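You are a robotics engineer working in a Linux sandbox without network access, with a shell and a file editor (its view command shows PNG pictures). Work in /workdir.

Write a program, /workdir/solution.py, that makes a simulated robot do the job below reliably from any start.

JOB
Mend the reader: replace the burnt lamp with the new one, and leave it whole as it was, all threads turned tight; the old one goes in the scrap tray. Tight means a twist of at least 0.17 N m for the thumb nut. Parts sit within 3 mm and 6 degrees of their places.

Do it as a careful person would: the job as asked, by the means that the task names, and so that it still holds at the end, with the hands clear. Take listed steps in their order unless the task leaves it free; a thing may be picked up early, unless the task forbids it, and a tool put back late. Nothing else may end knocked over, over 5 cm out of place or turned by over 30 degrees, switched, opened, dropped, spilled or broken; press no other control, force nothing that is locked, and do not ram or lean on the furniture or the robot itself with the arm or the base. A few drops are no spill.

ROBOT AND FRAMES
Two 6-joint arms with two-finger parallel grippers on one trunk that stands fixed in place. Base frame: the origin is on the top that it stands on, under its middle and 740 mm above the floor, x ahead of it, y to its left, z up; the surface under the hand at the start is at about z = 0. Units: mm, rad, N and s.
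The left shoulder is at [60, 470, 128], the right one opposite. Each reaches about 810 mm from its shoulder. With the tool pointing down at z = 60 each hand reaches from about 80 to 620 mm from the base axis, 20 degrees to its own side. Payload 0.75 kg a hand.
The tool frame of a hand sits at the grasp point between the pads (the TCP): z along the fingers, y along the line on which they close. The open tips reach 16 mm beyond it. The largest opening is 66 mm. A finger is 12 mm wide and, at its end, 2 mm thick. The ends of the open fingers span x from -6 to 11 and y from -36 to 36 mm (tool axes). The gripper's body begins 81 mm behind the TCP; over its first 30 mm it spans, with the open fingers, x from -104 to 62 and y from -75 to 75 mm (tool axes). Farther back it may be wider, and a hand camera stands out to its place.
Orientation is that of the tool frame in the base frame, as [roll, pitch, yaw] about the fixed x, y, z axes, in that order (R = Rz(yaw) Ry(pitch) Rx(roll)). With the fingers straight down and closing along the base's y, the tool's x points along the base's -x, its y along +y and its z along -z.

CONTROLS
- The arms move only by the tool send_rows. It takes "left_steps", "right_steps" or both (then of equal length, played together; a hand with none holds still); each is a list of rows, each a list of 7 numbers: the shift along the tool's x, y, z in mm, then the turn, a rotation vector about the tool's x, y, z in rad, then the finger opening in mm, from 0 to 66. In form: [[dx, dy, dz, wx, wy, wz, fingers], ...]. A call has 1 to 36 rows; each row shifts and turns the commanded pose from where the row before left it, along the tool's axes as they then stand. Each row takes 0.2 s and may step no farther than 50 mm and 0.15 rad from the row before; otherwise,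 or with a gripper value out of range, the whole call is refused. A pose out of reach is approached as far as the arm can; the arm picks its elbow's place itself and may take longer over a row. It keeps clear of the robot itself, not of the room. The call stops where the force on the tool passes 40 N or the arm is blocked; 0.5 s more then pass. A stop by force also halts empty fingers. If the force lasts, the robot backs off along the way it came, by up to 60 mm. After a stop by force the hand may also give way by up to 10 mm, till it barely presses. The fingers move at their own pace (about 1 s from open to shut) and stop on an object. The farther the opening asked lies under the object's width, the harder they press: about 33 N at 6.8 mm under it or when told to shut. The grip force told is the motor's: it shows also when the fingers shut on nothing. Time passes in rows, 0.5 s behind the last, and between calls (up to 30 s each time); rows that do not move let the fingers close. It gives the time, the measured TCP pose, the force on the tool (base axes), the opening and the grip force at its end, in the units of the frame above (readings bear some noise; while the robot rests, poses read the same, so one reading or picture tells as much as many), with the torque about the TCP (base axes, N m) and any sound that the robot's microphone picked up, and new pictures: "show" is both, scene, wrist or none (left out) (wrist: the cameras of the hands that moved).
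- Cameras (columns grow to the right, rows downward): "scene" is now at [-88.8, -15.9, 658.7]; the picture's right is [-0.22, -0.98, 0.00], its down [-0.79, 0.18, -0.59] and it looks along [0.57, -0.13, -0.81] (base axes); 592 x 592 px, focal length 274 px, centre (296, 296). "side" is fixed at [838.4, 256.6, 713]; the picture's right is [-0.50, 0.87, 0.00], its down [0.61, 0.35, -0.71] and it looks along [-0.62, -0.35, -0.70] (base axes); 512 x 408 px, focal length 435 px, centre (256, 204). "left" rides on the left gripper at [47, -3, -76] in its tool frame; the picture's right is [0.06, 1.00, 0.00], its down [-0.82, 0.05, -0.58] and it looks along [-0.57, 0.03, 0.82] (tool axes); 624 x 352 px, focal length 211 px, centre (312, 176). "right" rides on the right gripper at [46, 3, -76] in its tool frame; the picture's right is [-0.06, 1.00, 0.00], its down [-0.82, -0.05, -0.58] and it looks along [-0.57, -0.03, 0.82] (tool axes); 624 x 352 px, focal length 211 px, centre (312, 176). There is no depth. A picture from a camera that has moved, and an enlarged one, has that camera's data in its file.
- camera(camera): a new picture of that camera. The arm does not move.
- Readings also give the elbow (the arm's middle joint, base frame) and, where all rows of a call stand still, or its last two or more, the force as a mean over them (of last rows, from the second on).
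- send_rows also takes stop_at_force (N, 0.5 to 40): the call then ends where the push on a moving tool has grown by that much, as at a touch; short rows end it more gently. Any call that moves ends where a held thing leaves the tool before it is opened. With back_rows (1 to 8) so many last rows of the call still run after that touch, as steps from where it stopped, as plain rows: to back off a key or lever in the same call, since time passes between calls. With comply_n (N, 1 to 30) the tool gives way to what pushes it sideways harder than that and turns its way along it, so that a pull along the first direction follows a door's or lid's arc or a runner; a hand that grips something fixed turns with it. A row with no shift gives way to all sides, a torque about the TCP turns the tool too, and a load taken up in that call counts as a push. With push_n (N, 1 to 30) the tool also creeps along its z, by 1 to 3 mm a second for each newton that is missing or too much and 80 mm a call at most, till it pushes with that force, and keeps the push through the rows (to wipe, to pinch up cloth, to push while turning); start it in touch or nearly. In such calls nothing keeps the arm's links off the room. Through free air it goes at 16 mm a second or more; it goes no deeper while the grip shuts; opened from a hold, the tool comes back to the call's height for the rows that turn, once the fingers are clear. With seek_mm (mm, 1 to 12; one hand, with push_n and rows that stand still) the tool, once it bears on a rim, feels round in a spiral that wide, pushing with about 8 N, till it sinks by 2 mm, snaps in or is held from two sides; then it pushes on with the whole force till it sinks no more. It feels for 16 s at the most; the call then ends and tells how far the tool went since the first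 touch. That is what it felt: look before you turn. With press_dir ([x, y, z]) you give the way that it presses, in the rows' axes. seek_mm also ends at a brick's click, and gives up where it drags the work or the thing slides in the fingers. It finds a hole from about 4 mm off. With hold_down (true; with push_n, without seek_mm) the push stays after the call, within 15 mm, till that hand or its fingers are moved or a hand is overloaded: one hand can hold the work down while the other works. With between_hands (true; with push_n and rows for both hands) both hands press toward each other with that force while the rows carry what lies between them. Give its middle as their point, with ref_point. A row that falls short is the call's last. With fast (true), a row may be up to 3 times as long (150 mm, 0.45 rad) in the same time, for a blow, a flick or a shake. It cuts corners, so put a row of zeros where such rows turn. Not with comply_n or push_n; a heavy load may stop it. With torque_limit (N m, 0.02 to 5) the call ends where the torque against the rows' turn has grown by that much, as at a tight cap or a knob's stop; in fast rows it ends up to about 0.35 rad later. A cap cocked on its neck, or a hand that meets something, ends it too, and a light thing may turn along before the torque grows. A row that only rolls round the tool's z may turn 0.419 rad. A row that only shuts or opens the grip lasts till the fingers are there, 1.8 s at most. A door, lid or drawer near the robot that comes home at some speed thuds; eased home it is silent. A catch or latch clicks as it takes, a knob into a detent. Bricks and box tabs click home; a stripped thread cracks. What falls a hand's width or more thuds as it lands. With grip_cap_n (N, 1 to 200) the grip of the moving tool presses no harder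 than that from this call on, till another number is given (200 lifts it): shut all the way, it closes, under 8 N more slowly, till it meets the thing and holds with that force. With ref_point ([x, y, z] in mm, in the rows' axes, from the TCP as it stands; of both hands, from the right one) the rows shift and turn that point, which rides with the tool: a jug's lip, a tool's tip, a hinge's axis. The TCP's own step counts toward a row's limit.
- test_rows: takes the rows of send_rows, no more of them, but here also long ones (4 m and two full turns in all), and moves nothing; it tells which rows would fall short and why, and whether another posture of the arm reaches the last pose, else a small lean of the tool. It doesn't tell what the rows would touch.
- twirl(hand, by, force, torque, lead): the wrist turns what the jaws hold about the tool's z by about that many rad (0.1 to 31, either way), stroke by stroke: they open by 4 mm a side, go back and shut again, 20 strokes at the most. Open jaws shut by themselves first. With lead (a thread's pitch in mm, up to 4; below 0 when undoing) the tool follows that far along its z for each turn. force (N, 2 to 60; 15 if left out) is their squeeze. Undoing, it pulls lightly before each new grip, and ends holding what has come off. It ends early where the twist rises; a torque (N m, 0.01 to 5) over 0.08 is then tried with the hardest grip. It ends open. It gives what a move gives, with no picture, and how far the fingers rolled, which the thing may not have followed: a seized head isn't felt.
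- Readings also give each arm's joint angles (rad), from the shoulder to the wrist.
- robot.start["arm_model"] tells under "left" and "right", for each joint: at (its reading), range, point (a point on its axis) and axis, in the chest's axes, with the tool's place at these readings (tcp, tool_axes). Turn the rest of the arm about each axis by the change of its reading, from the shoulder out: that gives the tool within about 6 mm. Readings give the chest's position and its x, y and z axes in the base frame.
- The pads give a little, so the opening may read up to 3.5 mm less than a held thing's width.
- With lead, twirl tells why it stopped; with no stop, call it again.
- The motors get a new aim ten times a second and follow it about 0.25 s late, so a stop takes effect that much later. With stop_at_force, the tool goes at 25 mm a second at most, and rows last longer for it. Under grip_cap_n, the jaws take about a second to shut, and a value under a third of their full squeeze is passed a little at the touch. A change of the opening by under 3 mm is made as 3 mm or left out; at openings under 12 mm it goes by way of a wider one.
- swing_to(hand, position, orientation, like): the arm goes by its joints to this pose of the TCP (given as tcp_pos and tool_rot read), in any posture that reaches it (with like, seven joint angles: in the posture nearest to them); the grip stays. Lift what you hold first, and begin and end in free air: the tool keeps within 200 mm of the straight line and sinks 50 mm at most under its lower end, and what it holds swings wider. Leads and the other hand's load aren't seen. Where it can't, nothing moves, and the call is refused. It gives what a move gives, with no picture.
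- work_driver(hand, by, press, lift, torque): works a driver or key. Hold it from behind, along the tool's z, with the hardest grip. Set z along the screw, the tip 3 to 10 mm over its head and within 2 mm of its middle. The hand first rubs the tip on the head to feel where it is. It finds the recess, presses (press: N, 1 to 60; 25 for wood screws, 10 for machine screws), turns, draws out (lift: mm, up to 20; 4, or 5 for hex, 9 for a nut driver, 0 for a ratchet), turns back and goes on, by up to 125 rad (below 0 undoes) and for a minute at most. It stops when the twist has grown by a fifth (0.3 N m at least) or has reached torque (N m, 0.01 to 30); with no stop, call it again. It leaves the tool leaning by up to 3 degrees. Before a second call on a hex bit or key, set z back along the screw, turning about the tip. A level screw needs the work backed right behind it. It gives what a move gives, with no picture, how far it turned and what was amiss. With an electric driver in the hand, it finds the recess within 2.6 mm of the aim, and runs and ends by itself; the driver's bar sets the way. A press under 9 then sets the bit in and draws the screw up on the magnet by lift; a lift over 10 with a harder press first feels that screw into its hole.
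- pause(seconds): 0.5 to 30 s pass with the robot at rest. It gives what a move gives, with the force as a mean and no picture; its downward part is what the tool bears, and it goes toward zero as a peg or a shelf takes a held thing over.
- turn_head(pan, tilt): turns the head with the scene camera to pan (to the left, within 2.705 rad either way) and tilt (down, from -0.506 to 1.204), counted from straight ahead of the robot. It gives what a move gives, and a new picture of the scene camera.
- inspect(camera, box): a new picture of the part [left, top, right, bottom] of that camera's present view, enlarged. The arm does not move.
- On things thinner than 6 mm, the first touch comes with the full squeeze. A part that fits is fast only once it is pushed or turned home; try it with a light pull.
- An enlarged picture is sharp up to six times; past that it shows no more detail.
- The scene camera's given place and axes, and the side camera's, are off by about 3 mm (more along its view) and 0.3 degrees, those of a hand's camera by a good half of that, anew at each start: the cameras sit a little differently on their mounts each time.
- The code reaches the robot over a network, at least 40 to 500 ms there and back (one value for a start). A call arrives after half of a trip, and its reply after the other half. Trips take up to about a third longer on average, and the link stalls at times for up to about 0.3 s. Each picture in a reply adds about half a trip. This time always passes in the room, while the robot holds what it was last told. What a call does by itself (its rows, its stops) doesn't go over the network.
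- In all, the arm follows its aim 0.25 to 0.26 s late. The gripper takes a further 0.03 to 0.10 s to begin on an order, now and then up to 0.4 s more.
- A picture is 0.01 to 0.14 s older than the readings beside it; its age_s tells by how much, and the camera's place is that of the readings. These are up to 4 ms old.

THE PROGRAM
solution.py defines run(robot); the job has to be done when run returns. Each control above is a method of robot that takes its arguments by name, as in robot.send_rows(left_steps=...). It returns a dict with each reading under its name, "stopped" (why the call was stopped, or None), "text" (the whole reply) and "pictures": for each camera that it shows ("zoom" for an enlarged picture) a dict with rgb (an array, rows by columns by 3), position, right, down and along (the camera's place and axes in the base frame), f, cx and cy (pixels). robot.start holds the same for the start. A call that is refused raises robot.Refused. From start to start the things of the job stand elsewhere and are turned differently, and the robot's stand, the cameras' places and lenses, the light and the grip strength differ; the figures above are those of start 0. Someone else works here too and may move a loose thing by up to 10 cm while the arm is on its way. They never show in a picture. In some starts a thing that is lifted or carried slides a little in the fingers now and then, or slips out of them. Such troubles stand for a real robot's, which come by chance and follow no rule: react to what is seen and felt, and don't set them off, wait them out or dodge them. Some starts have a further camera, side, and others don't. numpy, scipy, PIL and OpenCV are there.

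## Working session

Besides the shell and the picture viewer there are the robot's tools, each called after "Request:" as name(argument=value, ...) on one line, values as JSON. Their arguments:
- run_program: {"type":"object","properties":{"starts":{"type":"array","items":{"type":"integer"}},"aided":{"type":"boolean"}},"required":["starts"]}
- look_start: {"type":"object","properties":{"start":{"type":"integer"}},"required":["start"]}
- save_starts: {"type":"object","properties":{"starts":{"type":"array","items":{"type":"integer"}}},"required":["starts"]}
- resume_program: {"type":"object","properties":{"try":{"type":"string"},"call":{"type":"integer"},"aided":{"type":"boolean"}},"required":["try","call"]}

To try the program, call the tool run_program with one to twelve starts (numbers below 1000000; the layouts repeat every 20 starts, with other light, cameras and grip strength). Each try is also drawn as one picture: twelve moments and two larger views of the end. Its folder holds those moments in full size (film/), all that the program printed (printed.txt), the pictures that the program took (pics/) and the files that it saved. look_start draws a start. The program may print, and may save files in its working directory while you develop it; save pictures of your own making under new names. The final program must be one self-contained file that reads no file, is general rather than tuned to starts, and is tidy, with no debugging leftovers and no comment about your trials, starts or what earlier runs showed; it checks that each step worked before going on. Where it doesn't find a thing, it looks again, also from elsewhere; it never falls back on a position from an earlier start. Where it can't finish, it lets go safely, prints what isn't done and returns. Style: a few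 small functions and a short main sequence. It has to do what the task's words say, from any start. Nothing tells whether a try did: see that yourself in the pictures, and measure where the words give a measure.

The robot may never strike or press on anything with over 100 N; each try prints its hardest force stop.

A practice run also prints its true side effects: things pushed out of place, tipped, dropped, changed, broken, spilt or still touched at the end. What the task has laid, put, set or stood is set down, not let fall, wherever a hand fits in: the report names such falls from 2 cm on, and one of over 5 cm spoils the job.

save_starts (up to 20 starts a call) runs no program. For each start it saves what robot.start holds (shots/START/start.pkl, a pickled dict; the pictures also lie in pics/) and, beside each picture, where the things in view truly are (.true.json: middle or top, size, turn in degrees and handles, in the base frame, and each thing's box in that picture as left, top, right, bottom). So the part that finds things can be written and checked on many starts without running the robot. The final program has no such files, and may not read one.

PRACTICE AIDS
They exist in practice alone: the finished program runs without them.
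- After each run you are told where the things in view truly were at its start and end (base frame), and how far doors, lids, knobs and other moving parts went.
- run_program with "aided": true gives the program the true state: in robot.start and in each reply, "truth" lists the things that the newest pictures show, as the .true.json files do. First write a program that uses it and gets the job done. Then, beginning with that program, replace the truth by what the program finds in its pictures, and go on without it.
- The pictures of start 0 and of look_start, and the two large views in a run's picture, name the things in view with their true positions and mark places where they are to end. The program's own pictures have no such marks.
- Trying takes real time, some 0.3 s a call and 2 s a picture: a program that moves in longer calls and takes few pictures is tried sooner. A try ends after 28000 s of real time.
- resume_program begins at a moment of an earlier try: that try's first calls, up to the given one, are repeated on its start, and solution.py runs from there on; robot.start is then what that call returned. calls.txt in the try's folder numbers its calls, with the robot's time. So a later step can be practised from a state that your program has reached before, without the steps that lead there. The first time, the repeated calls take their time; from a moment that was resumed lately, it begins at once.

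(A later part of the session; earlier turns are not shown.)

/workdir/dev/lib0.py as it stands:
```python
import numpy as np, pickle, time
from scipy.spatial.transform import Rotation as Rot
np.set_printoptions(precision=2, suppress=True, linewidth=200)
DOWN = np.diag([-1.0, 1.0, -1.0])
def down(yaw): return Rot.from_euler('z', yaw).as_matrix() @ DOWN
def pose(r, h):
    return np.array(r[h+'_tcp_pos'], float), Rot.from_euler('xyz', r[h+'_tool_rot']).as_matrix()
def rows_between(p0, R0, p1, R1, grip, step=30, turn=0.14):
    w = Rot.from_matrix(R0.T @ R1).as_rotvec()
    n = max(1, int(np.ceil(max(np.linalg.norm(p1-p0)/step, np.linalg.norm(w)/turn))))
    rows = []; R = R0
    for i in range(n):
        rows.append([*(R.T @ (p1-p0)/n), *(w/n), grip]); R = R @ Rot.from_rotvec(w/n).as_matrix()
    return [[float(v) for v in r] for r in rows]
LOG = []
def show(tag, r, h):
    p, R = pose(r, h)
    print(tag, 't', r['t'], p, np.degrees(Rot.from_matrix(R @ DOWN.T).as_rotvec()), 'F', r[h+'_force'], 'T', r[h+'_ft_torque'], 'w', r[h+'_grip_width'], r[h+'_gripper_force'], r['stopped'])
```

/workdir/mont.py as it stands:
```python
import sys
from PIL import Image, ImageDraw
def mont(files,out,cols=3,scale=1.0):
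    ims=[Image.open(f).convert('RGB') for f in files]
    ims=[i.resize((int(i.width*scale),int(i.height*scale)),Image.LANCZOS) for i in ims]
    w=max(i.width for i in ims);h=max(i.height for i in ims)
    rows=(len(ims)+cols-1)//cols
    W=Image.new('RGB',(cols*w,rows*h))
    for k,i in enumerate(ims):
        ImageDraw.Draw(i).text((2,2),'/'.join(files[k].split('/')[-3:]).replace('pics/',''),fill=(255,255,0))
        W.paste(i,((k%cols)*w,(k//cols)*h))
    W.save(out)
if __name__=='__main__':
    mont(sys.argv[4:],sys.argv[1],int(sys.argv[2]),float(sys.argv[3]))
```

View /workdir/runs/003_start0/film.png

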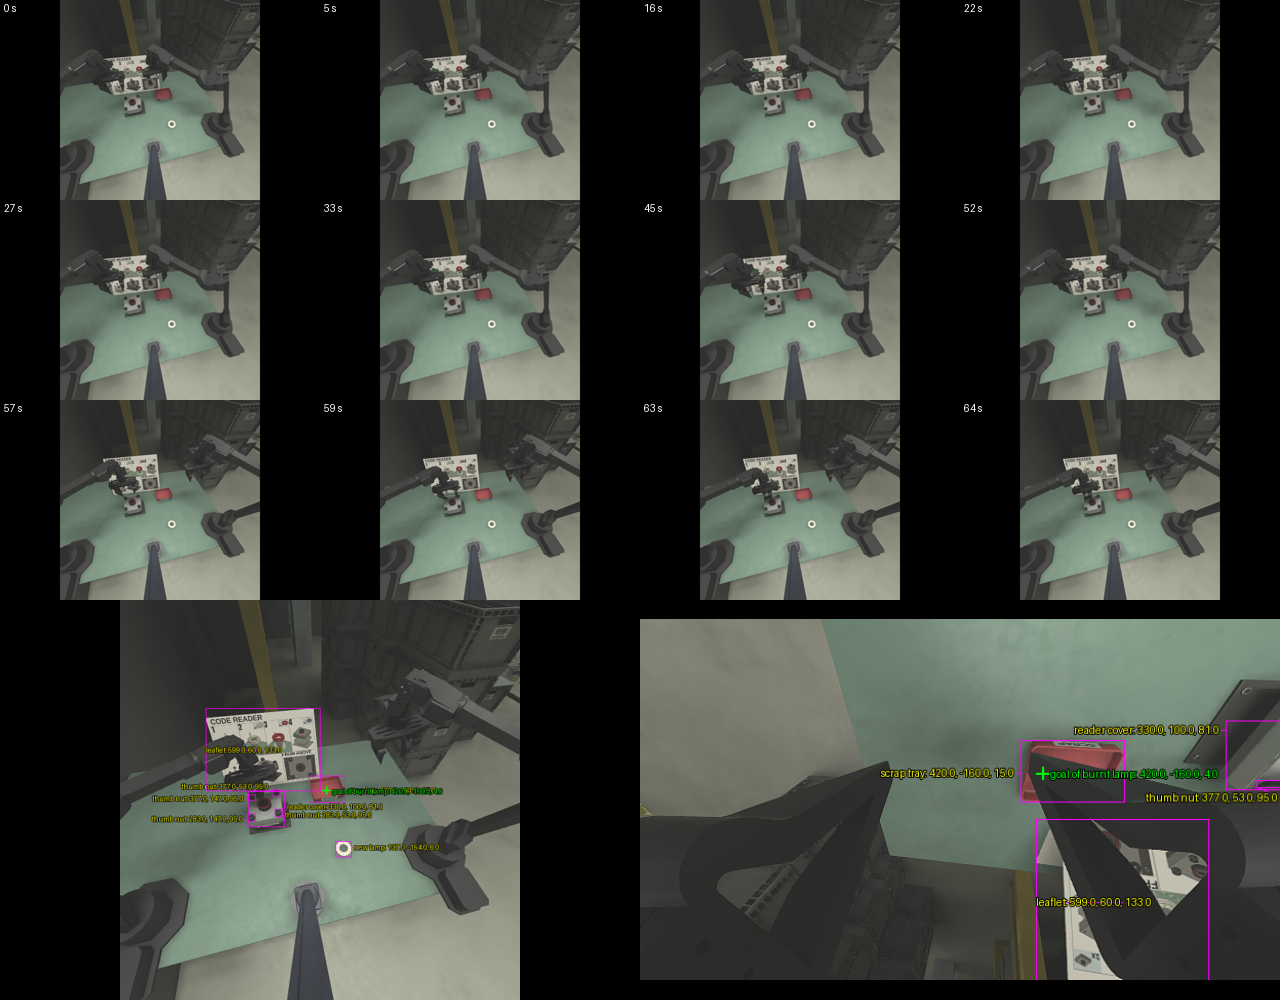

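```bash
cd /workdir; P=runs/003_start0/pics; python3 mont.py /tmp/a.png 3 1 $P/058_left.png $P/059_left.png $P/060_left.png $P/061_left.png $P/062_zoom.png $P/063_zoom.png; cat $P/061_left.json $P/062_zoom.json $P/063_zoom.json $P/064_zoom.json
```

```text
{"position": [282.5, 97.7, 232.2], "right": [-0.0605, 0.9982, 0.0083], "down": [0.8222, 0.0451, 0.5674], "along": [0.566, 0.0411, -0.8234], "f": 210.7, "cx": 312.0, "cy": 176.0, "age_s": 0.05}{"position": [282.5, 97.7, 232.3], "right": [-0.0605, 0.9982, 0.0082], "down": [0.8221, 0.0452, 0.5675], "along": [0.566, 0.041, -0.8234], "f": 421.4, "cx": 316.0, "cy": 352.0, "age_s": 0.039}{"position": [282.5, 97.7, 232.3], "right": [-0.0605, 0.9982, 0.0081], "down": [0.8221, 0.0453, 0.5675], "along": [0.5661, 0.0409, -0.8234], "f": 597.6, "cx": 317.7, "cy": 499.2, "age_s": 0.03}{"position": [282.5, 97.7, 232.4], "right": [-0.0605, 0.9982, 0.008], "down": [0.8221, 0.0453, 0.5675], "along": [0.5661, 0.0408, -0.8233], "f": 421.4, "cx": 336.0, "cy": 352.0, "age_s": 0.041}
```

View /tmp/a.png

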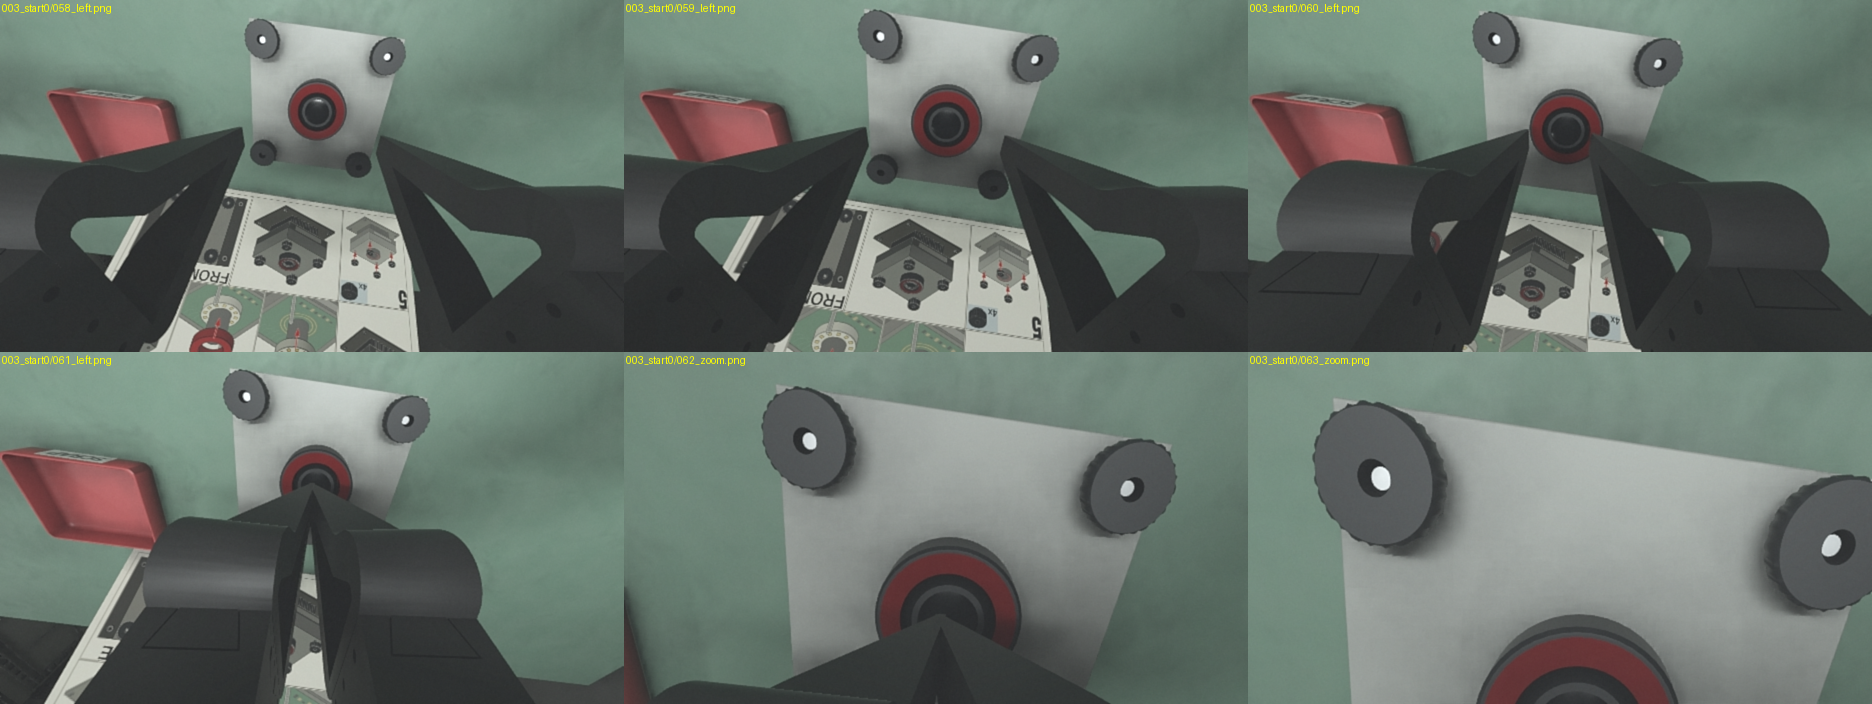

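```bash
cd /workdir; cat > dev/e2.py <<'EOF'
def run(robot):
    h='left'
    r = robot.send_rows(right_steps=[[10,-30,-5,0,0,0,66]]*7)
    cmd = list(pose(robot.start,h))
    data=[]
    def go(p,yaw,g=66,rec=True,R=None):
        R = down(yaw) if R is None else R
        p=np.array(p,float)
        rows = rows_between(*cmd,p,R,g)+[[0,0,0,0,0,0,g]]*3
        cmd[:] = p,R
        r = robot.send_rows(left_steps=rows, show='wrist' if rec else 'none')
        if rec:
            show(str(p)+str(yaw), r, h)
            z = robot.inspect(camera='left', box=[156,0,468,176])
            r['pictures']['zoom']=z['pictures']['zoom']
            r['cmd']=(p,R)
            data.append(dict(r))
    c=np.array([t['centre'] for t in robot.start['truth'] if t['name']=='reader cover'][0]); c[2]=0
    go(c+[0,0,220],0)
    P=c+[-10,0,170]
    for d in ([20,0,0],[-20,0,0],[0,20,0],[0,-20,0],[0,0,20],[0,0,-20],[15,15,0],[-15,-15,0]):
        go(P+d,0,rec=False); go(P,0)
    for y in (0.3,-0.3):
        go(P,y,rec=False); go(P,0)
    for y in (0.8,1.57,-0.8,-1.57):
        go(c+[0,0,170],y)
    for d in ([47,47],[47,-47],[-47,-47],[-47,47]):
        go(c+[*d,170],0)
        go(c+[*d,140],0)
    go(c+[0,0,170],0, rec=False)
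    for ax in ([0.15,0,0],[-0.15,0,0],[0,0.15,0],[0,-0.15,0]):
        go(c+[0,0,170],0,R=Rot.from_rotvec(ax).as_matrix()@DOWN)
    go(c+[-100,0,170],0)
    go(c+[-100,100,170],0)
    go(c+[-100,-100,170],0)
    go(c+[0,120,170],0)
    go(c+[-100,0,200],1.57,rec=False)
    robot.inspect(camera='side', box=[200,50,450,300])
    robot.inspect(camera='scene', box=[120,200,320,400])
    pickle.dump((dict(robot.start),data),open('data.pkl','wb'))
EOF
cat dev/lib0.py dev/e2.py > solution.py
```

```text
(no output)
```

Request:
run_program(starts=[0,1,5], aided=true)

```text
start 0: the program ran to its end; ended at 101 s after 77 calls; force stops 0; side effects: none; picture: runs/004_start0/film.png
truly, at the start (base frame, mm): new lamp middle [137.0, -154.0, 6.0], turned 14.0 degrees; reader cover middle [330.0, 100.0, 81.0], turned -90.0 degrees; thumb nut middle [283.0, 147.0, 95.0], turned -90.0 degrees; thumb nut middle [377.0, 147.0, 95.0], turned -90.0 degrees; thumb nut middle [283.0, 53.0, 95.0], turned -90.0 degrees; thumb nut middle [377.0, 53.0, 95.0], turned -90.0 degrees; scrap top [420.0, -160.0, 4.0], turned -90.0 degrees; scrap tray middle [420.0, -160.0, 15.0], turned -90.0 degrees; leaflet middle [599.0, 60.0, 133.0], turned -92.0 degrees
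truly, at the end (base frame, mm): new lamp middle [137.0, -154.0, 6.0], turned 14.0 degrees; reader cover middle [330.0, 100.0, 81.0], turned -90.0 degrees; thumb nut middle [283.0, 147.0, 95.0], turned -90.0 degrees; thumb nut middle [377.0, 147.0, 95.0], turned -90.0 degrees; thumb nut middle [283.0, 53.0, 95.0], turned -90.0 degrees; thumb nut middle [377.0, 53.0, 95.0], turned -90.0 degrees; scrap top [420.0, -160.0, 4.0], turned -90.0 degrees; scrap tray middle [420.0, -160.0, 15.0], turned -90.0 degrees; leaflet middle [599.0, 60.0, 133.0], turned -92.0 degrees
[0.06, 0.02, -0.12] w 66.0 0.2 None
[330. 100. 170.]0.8 t 43.3 [325.4  99.4 170.7] [ 0.13 -0.07 45.01] F [-5.0, 7.2, -2.5] T [0.0, 0.04, -0.1] w 66.0 0.1 None
[330. 100. 170.]1.57 t 46.3 [326.6  99.8 171. ] [ 0.11 -0.16 89.01] F [-4.6, 4.8, -2.4] T [0.07, 0.05, -0.12] w 66.0 0.1 None
[330. 100. 170.]-0.8 t 51.4 [329.1  99.5 170.8] [  0.15  -0.19 -45.81] F [1.0, -1.6, 1.7] T [0.04, 0.04, 0.06] w 66.0 0.0 None
[330. 100. 170.]-1.57 t 54.4 [329.9  98.9 170.7] [  0.16  -0.43 -89.82] F [2.9, -4.1, 2.0] T [0.13, -0.02, 0.1] w 66.0 0.1 None
[377. 147. 170.]0 t 58.5 [376.7 144.3 163.8] [ 0.5   0.63 -0.78] F [5.4, -5.2, -0.2] T [-0.07, -0.05, -0.07] w 66.0 0.1 None
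[377. 147. 140.]0 t 60.5 [377.5 144.1 143.4] [-0.26 -0.17 -0.61] F [1.8, -1.4, 2.5] T [0.02, 0.08, -0.12] w 66.0 0.1 None
[377.  53. 170.]0 t 63.0 [377.9  52.  170.7] [ 0.21  0.11 -0.26] F [-7.1, 10.2, -4.1] T [-0.13, -0.02, -0.09] w 66.0 0.0 None
[377.  53. 140.]0 t 65.0 [378.8  50.9 139.1] [ 0.21  0.11 -0.21] F [4.4, -5.3, 1.4] T [0.04, 0.1, -0.14] w 66.0 0.1 None
[283.  53. 170.]0 t 67.5 [284.8  52.3 163.3] [ 1.01  0.28 -0.32] F [5.4, -9.9, 2.6] T [0.03, 0.08, -0.11] w 66.0 0.1 None
[283.  53. 140.]0 t 69.5 [284.9  52.3 139.8] [ 0.32 -0.12 -0.32] F [2.8, -4.9, 1.8] T [0.06, 0.11, -0.12] w 66.0 0.0 None
[283. 147. 170.]0 t 72.0 [282.5 144.8 167.9] [ 0.49  0.11 -0.09] F [4.3, -8.9, 0.9] T [0.05, -0.03, 0.12] w 66.0 0.1 None
[283. 147. 140.]0 t 73.9 [282.9 144.7 146.4] [-0.44 -0.46 -0.09] F [-0.1, -0.4, 2.5] T [0.08, 0.02, 0.08] w 66.0 0.0 None
[330. 100. 170.]0 t 78.0 [331.8 101.9 172. ] [8.51 0.01 0.09] F [-5.1, 9.1, -2.9] T [-0.09, -0.03, -0.11] w 66.0 0.1 None
[330. 100. 170.]0 t 80.3 [330.2  97.5 165.3] [-7.71  0.1   0.21] F [5.1, -8.3, 1.8] T [0.13, -0.03, 0.09] w 66.0 0.1 None
[330. 100. 170.]0 t 82.5 [327.3 100.  171.6] [ 0.24  8.48 -0.45] F [-6.4, 7.6, -2.5] T [-0.03, -0.11, -0.09] w 66.0 0.1 None
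[330. 100. 170.]0 t 84.8 [332.5  99.4 164.9] [ 0.6  -8.42  0.01] F [5.8, -7.9, 1.7] T [0.08, 0.12, -0.09] w 66.0 0.1 None
[230. 100. 170.]0 t 87.4 [232.4  97.5 166.9] [ 0.72 -0.4  -0.03] F [3.6, -6.1, 0.5] T [-0.08, -0.07, -0.08] w 66.0 0.0 None
[230. 200. 170.]0 t 89.9 [229.8 196.  170.4] [ 0.38 -0.29  0.02] F [2.6, -6.3, 1.8] T [0.12, -0.01, 0.1] w 66.0 0.0 None
[230.   0. 170.]0 t 93.1 [231.5   3.  170.9] [ 0.38 -0.4  -0.09] F [-2.2, 10.0, -3.4] T [-0.1, 0.06, -0.13] w 66.0 0.1 None
[330. 220. 170.]0 t 96.6 [328.6 216.8 167.8] [0.38 0.17 0.09] F [5.3, -6.2, 0.4] T [0.11, 0.04, 0.08] w 66.0 0.1 None

start 1: the program ran to its end; ended at 99 s after 77 calls; force stops 0; side effects: none; picture: runs/004_start1/film.png
truly, at the start (base frame, mm): new lamp middle [115.0, -112.0, 6.0], turned -85.0 degrees; reader cover middle [280.0, 100.0, 81.0], turned -90.0 degrees; thumb nut middle [233.0, 147.0, 95.0], turned -90.0 degrees; thumb nut middle [327.0, 147.0, 95.0], turned -90.0 degrees; thumb nut middle [233.0, 53.0, 95.0], turned -90.0 degrees; thumb nut middle [327.0, 53.0, 95.0], turned -90.0 degrees; scrap top [370.0, -160.0, 4.0], turned -90.0 degrees; scrap tray middle [370.0, -160.0, 15.0], turned -90.0 degrees; leaflet middle [532.0, 145.0, 133.0], turned -92.0 degrees
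truly, at the end (base frame, mm): new lamp middle [115.0, -112.0, 6.0], turned -85.0 degrees; reader cover middle [280.0, 100.0, 81.0], turned -90.0 degrees; thumb nut middle [233.0, 147.0, 95.0], turned -90.0 degrees; thumb nut middle [327.0, 147.0, 95.0], turned -90.0 degrees; thumb nut middle [233.0, 53.0, 95.0], turned -90.0 degrees; thumb nut middle [327.0, 53.0, 95.0], turned -90.0 degrees; scrap top [370.0, -160.0, 4.0], turned -90.0 degrees; scrap tray middle [370.0, -160.0, 15.0], turned -90.0 degrees; leaflet middle [532.0, 145.0, 133.0], turned -92.0 degrees
 T [0.06, -0.04, -0.12] w 66.0 0.1 None
[280. 100. 170.]0.8 t 42.3 [277.9 101.8 170.5] [ 0.1  -0.15 45.3 ] F [-4.5, 7.9, -1.9] T [-0.13, -0.03, -0.07] w 66.0 0.2 None
[280. 100. 170.]1.57 t 45.2 [278.6 100.7 170.6] [ 0.11 -0.25 89.47] F [-3.3, 6.2, -2.5] T [-0.02, -0.1, -0.06] w 66.0 0.1 None
[280. 100. 170.]-0.8 t 50.3 [279.  100.  170.5] [ -0.    -0.25 -45.3 ] F [0.4, -1.5, 1.3] T [0.06, 0.08, 0.1] w 66.0 0.1 None
[280. 100. 170.]-1.57 t 53.1 [278.8  99.9 170.5] [ -0.02  -0.16 -89.87] F [-1.3, 1.1, 0.4] T [0.04, 0.09, 0.08] w 66.0 0.0 None
[327. 147. 170.]0 t 57.2 [327.  144.3 166.3] [ 0.21  0.23 -0.49] F [6.5, -6.9, 1.6] T [0.07, -0.03, -0.09] w 66.0 0.1 None
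[327. 147. 140.]0 t 59.1 [326.9 144.5 144.1] [-0.61 -0.51 -0.21] F [0.1, -1.7, 2.7] T [0.13, 0.01, -0.07] w 66.0 0.1 None
[327.  53. 170.]0 t 61.6 [327.1  54.  171.5] [ 0.09  0.11 -0.09] F [-5.1, 10.6, -4.6] T [-0.12, 0.05, -0.1] w 66.0 0.0 None
[327.  53. 140.]0 t 63.4 [327.8  53.  143.9] [-0.32 -0.23 -0.15] F [0.9, -2.1, 2.5] T [0.05, 0.11, -0.04] w 66.0 0.0 None
[233.  53. 170.]0 t 65.9 [236.7  52.7 164.1] [ 0.61  0.11 -0.21] F [4.3, -9.2, 0.8] T [-0.11, -0.01, -0.08] w 66.0 0.1 None
[233.  53. 140.]0 t 67.8 [236.2  53.9 140.9] [ 0.09 -0.17 -0.21] F [2.4, -5.4, 1.9] T [0.07, 0.1, -0.08] w 66.0 0.1 None
[233. 147. 170.]0 t 70.3 [232.7 144.5 168. ] [0.38 0.   0.09] F [2.8, -6.6, 0.1] T [-0.08, -0.07, 0.08] w 66.0 0.1 None
[233. 147. 140.]0 t 72.2 [234.  144.3 145.1] [-0.49 -0.52  0.09] F [-0.2, -1.9, 3.1] T [0.08, 0.06, 0.09] w 66.0 0.1 None
[280. 100. 170.]0 t 76.1 [280.7 101.4 171.8] [8.51 0.12 0.03] F [-3.4, 8.5, -3.8] T [-0.12, 0.0, -0.1] w 66.0 0.1 None
[280. 100. 170.]0 t 78.4 [279.4  98.5 166.3] [-8.   -0.01  0.21] F [4.5, -7.6, 1.5] T [0.16, 0.02, 0.08] w 66.0 0.2 None
[280. 100. 170.]0 t 80.5 [278.3 100.8 170.9] [ 0.05  8.42 -0.21] F [-4.4, 7.2, -2.2] T [-0.06, -0.16, 0.12] w 66.0 0.0 None
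[280. 100. 170.]0 t 82.8 [281.7  98.6 165.5] [ 0.47 -8.08 -0.29] F [4.4, -8.1, 0.0] T [0.08, 0.11, -0.01] w 66.0 0.1 None
[180. 100. 170.]0 t 85.2 [184.5  98.6 167.8] [ 0.61 -0.29 -0.38] F [2.9, -6.1, 0.1] T [-0.08, -0.08, -0.1] w 66.0 0.1 None
[180. 200. 170.]0 t 87.7 [178.5 199.8 169.1] [ 0.26 -0.29 -0.21] F [1.2, -6.5, 1.1] T [0.13, -0.01, 0.06] w 66.0 0.2 None
[180.   0. 170.]0 t 90.8 [181.9   1.  169.3] [ 0.38 -0.29 -0.32] F [-1.4, 10.7, -3.6] T [-0.09, 0.03, -0.08] w 66.0 0.0 None
[280. 220. 170.]0 t 94.3 [282.9 218.5 168.4] [0.21 0.11 0.03] F [4.0, -6.2, 1.3] T [0.14, 0.01, 0.09] w 66.0 0.0 None

start 5: the program ran to its end; ended at 119 s after 77 calls; force stops 0; side effects: none; picture: runs/004_start5/film.png
truly, at the start (base frame, mm): new lamp middle [152.0, -84.0, 6.0], turned 115.0 degrees; reader cover middle [280.0, 50.0, 81.0], turned -90.0 degrees; thumb nut middle [233.0, 97.0, 95.0], turned -90.0 degrees; thumb nut middle [327.0, 97.0, 95.0], turned -90.0 degrees; thumb nut middle [233.0, 3.0, 95.0], turned -90.0 degrees; thumb nut middle [327.0, 3.0, 95.0], turned -90.0 degrees; scrap top [352.0, -135.0, 4.0], turned 33.0 degrees; scrap tray middle [352.0, -135.0, 15.0], turned 33.0 degrees; leaflet middle [559.0, 50.0, 133.0], turned -90.0 degrees
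truly, at the end (base frame, mm): new lamp middle [152.0, -84.0, 6.0], turned 115.0 degrees; reader cover middle [280.0, 50.0, 81.0], turned -90.0 degrees; thumb nut middle [233.0, 97.0, 95.0], turned -90.0 degrees; thumb nut middle [327.0, 97.0, 95.0], turned -90.0 degrees; thumb nut middle [233.0, 3.0, 95.0], turned -90.0 degrees; thumb nut middle [327.0, 3.0, 95.0], turned -90.0 degrees; scrap top [352.0, -135.0, 4.0], turned 33.0 degrees; scrap tray middle [352.0, -135.0, 15.0], turned 33.0 degrees; leaflet middle [559.0, 50.0, 133.0], turned -90.0 degrees
2, -0.11] w 66.1 0.1 None
[280.  50. 170.]0.8 t 50.6 [278.   50.9 170.5] [ 0.1  -0.15 45.3 ] F [-2.4, 5.7, -1.3] T [0.08, -0.04, -0.1] w 66.1 0.0 None
[280.  50. 170.]1.57 t 54.1 [278.4  50.1 170.4] [-0.03 -0.21 89.59] F [-3.2, 4.6, -1.9] T [-0.12, 0.0, -0.11] w 66.1 0.1 None
[280.  50. 170.]-0.8 t 59.7 [278.8  50.2 170.6] [  0.25  -0.1  -45.53] F [-3.1, 4.9, -1.2] T [0.0, -0.02, 0.1] w 66.1 0.1 None
[280.  50. 170.]-1.57 t 63.1 [279.3  50.  170.8] [  0.3   -0.21 -89.47] F [-1.8, 2.5, -0.5] T [-0.07, -0.09, 0.09] w 66.1 0.1 None
[327.  97. 170.]0 t 67.7 [326.5  94.6 164.4] [ 0.49  0.28 -0.72] F [5.3, -7.5, 0.5] T [-0.1, -0.03, -0.11] w 66.1 0.1 None
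[327.  97. 140.]0 t 70.1 [326.8  94.5 141.7] [-0.09 -0.11 -0.55] F [2.5, -3.9, 2.2] T [0.04, 0.06, -0.1] w 66.1 0.0 None
[327.   3. 170.]0 t 73.1 [328.2   4.4 169.9] [ 0.32 -0.   -0.32] F [-8.0, 15.1, -4.7] T [-0.09, 0.03, -0.12] w 66.1 0.0 None
[327.   3. 140.]0 t 75.4 [329.3   2.6 129.5] [ 1.01  0.4  -0.32] F [10.0, -15.8, 2.7] T [0.0, 0.1, -0.14] w 66.1 0.1 None
[233.   3. 170.]0 t 78.4 [235.1   1.1 162.4] [ 0.89 -0.   -0.44] F [6.2, -12.2, 2.7] T [0.02, 0.07, -0.1] w 66.1 0.0 None
[233.   3. 140.]0 t 80.9 [234.6   2.2 133.5] [ 0.78 -0.12 -0.32] F [5.1, -10.2, 1.4] T [0.09, 0.05, -0.09] w 66.1 0.1 None
[233.  97. 170.]0 t 84.0 [231.9  94.6 166.5] [ 0.61 -0.11  0.02] F [2.9, -8.9, 1.7] T [0.01, -0.04, 0.08] w 66.1 0.0 None
[233.  97. 140.]0 t 86.5 [231.8  95.4 143.9] [-0.32 -0.52 -0.09] F [0.1, -1.5, 1.4] T [0.05, 0.02, 0.08] w 66.1 0.1 None
[280.  50. 170.]0 t 91.3 [281.2  52.3 170.5] [ 8.91 -0.24 -0.19] F [-5.0, 11.1, -3.4] T [-0.12, 0.0, -0.1] w 66.1 0.1 None
[280.  50. 170.]0 t 94.1 [279.2  48.6 164.2] [-7.88  0.22  0.11] F [5.5, -10.1, 0.5] T [0.06, 0.05, 0.08] w 66.1 0.1 None
[280.  50. 170.]0 t 96.7 [277.6  51.  170.7] [ 0.38  8.31 -0.12] F [-5.6, 9.3, -4.0] T [-0.05, -0.09, -0.02] w 66.1 0.1 None
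[280.  50. 170.]0 t 99.5 [282.1  48.7 164.6] [ 0.69 -8.6  -0.38] F [5.4, -12.0, 1.2] T [0.06, 0.09, -0.06] w 66.1 0.1 None
[180.  50. 170.]0 t 102.5 [182.4  48.  164.5] [ 0.72 -0.29 -0.09] F [3.7, -10.0, 1.6] T [-0.09, -0.1, -0.09] w 66.1 0.1 None
[180. 150. 170.]0 t 105.5 [179.5 147.2 168.2] [ 0.32 -0.4   0.09] F [1.7, -7.3, 1.5] T [0.08, 0.02, 0.11] w 66.1 0.0 None
[180. -50. 170.]0 t 109.1 [182.4 -48.4 170.6] [ 0.38 -0.4  -0.02] F [-3.1, 16.2, -5.3] T [-0.12, 0.01, -0.12] w 66.1 0.0 None
[280. 170. 170.]0 t 113.0 [280.5 168.5 167.7] [0.26 0.   0.21] F [4.9, -7.8, 2.1] T [0.09, -0.02, 0.07] w 66.1 0.1 None
```

```bash
cd /workdir; ls runs runs/004*; cat runs/004_start0/printed.txt
```

```text
runs:
002_start0
003_start0
004_start0
004_start1
004_start5

runs/004_start0:
calls.txt
data.pkl
film
film.png
pics
printed.txt
solution.py

runs/004_start1:
calls.txt
data.pkl
film
film.png
pics
printed.txt
solution.py

runs/004_start5:
calls.txt
data.pkl
film
film.png
pics
printed.txt
solution.py
[330. 100. 220.]0 t 4.0 [330.3 102.9 220.8] [ 0.38  0.11 -0.09] F [-4.5, 8.8, -4.2] T [-0.05, 0.03, -0.12] w 66.0 0.1 None
[320. 100. 170.]0 t 7.7 [323.5  99.8 163.8] [ 0.72  0.29 -0.09] F [6.1, -7.5, 2.1] T [0.07, 0.02, -0.05] w 66.0 0.0 None
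[320. 100. 170.]0 t 11.2 [319.1 100.6 169.5] [ 0.21 -0.11  0.03] F [-6.2, 6.6, -3.2] T [-0.02, -0.06, 0.11] w 66.0 0.1 None
[320. 100. 170.]0 t 14.6 [322.  102.4 170.2] [ 0.21 -0.11 -0.21] F [-4.1, 7.2, -2.7] T [-0.05, -0.06, -0.08] w 66.0 0.0 None
[320. 100. 170.]0 t 18.1 [318.9  95.9 164.4] [ 0.72  0.29 -0.09] F [5.1, -10.7, 1.5] T [0.06, 0.07, 0.1] w 66.0 0.0 None
[320. 100. 170.]0 t 21.5 [318.9  96.7 166.2] [ 0.49  0.17 -0.21] F [4.1, -7.4, 1.8] T [0.09, 0.01, 0.13] w 66.0 0.1 None
[320. 100. 170.]0 t 25.0 [316.8  99.9 160.9] [ 1.18  0.69 -0.21] F [-0.6, -2.0, -4.1] T [-0.04, -0.05, 0.08] w 66.0 0.1 None
[320. 100. 170.]0 t 28.4 [321.4 102.1 165.6] [ 0.61  0.29 -0.26] F [-2.7, 4.8, -2.5] T [-0.05, -0.06, -0.1] w 66.0 0.0 None
[320. 100. 170.]0 t 31.9 [320.2  99.3 166.7] [0.49 0.23 0.03] F [3.6, -6.8, 1.7] T [0.06, 0.0, 0.11] w 66.0 0.1 None
[320. 100. 170.]0 t 36.1 [320.4  99.9 166.1] [0.61 0.23 0.09] F [2.7, -3.6, 0.2] T [0.09, 0.04, 0.08] w 66.0 0.0 None
[320. 100. 170.]0 t 40.4 [320.8  99.8 166.6] [ 0.49  0.11 -0.26] F [1.7, -0.6, -0.3] T [0.06, 0.02, -0.12] w 66.0 0.2 None
[330. 100. 170.]0.8 t 43.3 [325.4  99.4 170.7] [ 0.13 -0.07 45.01] F [-5.0, 7.2, -2.5] T [0.0, 0.04, -0.1] w 66.0 0.1 None
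[330. 100. 170.]1.57 t 46.3 [326.6  99.8 171. ] [ 0.11 -0.16 89.01] F [-4.6, 4.8, -2.4] T [0.07, 0.05, -0.12] w 66.0 0.1 None
[330. 100. 170.]-0.8 t 51.4 [329.1  99.5 170.8] [  0.15  -0.19 -45.81] F [1.0, -1.6, 1.7] T [0.04, 0.04, 0.06] w 66.0 0.0 None
[330. 100. 170.]-1.57 t 54.4 [329.9  98.9 170.7] [  0.16  -0.43 -89.82] F [2.9, -4.1, 2.0] T [0.13, -0.02, 0.1] w 66.0 0.1 None
[377. 147. 170.]0 t 58.5 [376.7 144.3 163.8] [ 0.5   0.63 -0.78] F [5.4, -5.2, -0.2] T [-0.07, -0.05, -0.07] w 66.0 0.1 None
[377. 147. 140.]0 t 60.5 [377.5 144.1 143.4] [-0.26 -0.17 -0.61] F [1.8, -1.4, 2.5] T [0.02, 0.08, -0.12] w 66.0 0.1 None
[377.  53. 170.]0 t 63.0 [377.9  52.  170.7] [ 0.21  0.11 -0.26] F [-7.1, 10.2, -4.1] T [-0.13, -0.02, -0.09] w 66.0 0.0 None
[377.  53. 140.]0 t 65.0 [378.8  50.9 139.1] [ 0.21  0.11 -0.21] F [4.4, -5.3, 1.4] T [0.04, 0.1, -0.14] w 66.0 0.1 None
[283.  53. 170.]0 t 67.5 [284.8  52.3 163.3] [ 1.01  0.28 -0.32] F [5.4, -9.9, 2.6] T [0.03, 0.08, -0.11] w 66.0 0.1 None
[283.  53. 140.]0 t 69.5 [284.9  52.3 139.8] [ 0.32 -0.12 -0.32] F [2.8, -4.9, 1.8] T [0.06, 0.11, -0.12] w 66.0 0.0 None
[283. 147. 170.]0 t 72.0 [282.5 144.8 167.9] [ 0.49  0.11 -0.09] F [4.3, -8.9, 0.9] T [0.05, -0.03, 0.12] w 66.0 0.1 None
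[283. 147. 140.]0 t 73.9 [282.9 144.7 146.4] [-0.44 -0.46 -0.09] F [-0.1, -0.4, 2.5] T [0.08, 0.02, 0.08] w 66.0 0.0 None
[330. 100. 170.]0 t 78.0 [331.8 101.9 172. ] [8.51 0.01 0.09] F [-5.1, 9.1, -2.9] T [-0.09, -0.03, -0.11] w 66.0 0.1 None
[330. 100. 170.]0 t 80.3 [330.2  97.5 165.3] [-7.71  0.1   0.21] F [5.1, -8.3, 1.8] T [0.13, -0.03, 0.09] w 66.0 0.1 None
[330. 100. 170.]0 t 82.5 [327.3 100.  171.6] [ 0.24  8.48 -0.45] F [-6.4, 7.6, -2.5] T [-0.03, -0.11, -0.09] w 66.0 0.1 None
[330. 100. 170.]0 t 84.8 [332.5  99.4 164.9] [ 0.6  -8.42  0.01] F [5.8, -7.9, 1.7] T [0.08, 0.12, -0.09] w 66.0 0.1 None
[230. 100. 170.]0 t 87.4 [232.4  97.5 166.9] [ 0.72 -0.4  -0.03] F [3.6, -6.1, 0.5] T [-0.08, -0.07, -0.08] w 66.0 0.0 None
[230. 200. 170.]0 t 89.9 [229.8 196.  170.4] [ 0.38 -0.29  0.02] F [2.6, -6.3, 1.8] T [0.12, -0.01, 0.1] w 66.0 0.0 None
[230.   0. 170.]0 t 93.1 [231.5   3.  170.9] [ 0.38 -0.4  -0.09] F [-2.2, 10.0, -3.4] T [-0.1, 0.06, -0.13] w 66.0 0.1 None
[330. 220. 170.]0 t 96.6 [328.6 216.8 167.8] [0.38 0.17 0.09] F [5.3, -6.2, 0.4] T [0.11, 0.04, 0.08] w 66.0 0.1 None
```

```bash
cd /workdir; P=runs/004_start0/pics; ls $P | tail -8; python3 - <<'EOF'
import pickle, glob, numpy as np
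from PIL import Image
from mont import mont
s,d=pickle.load(open('runs/004_start0/data.pkl','rb'))
ims=[d[i]['pictures']['zoom']['rgb'] for i in (1,11,12,16,18,20)]
Image.fromarray(np.vstack([np.hstack(ims[:3]),np.hstack(ims[3:])])).save('/tmp/a.png')
z=sorted(glob.glob('runs/004_start0/pics/*zoom.png'))[-2:]+sorted(glob.glob('runs/004_start1/pics/*zoom.png'))[-2:-1]
mont(z,'/tmp/b.png',3,1)
EOF
```

```text
088_left.json
088_left.png
090_zoom.json
090_zoom.png
092_zoom.json
092_zoom.png
093_zoom.json
093_zoom.png
```

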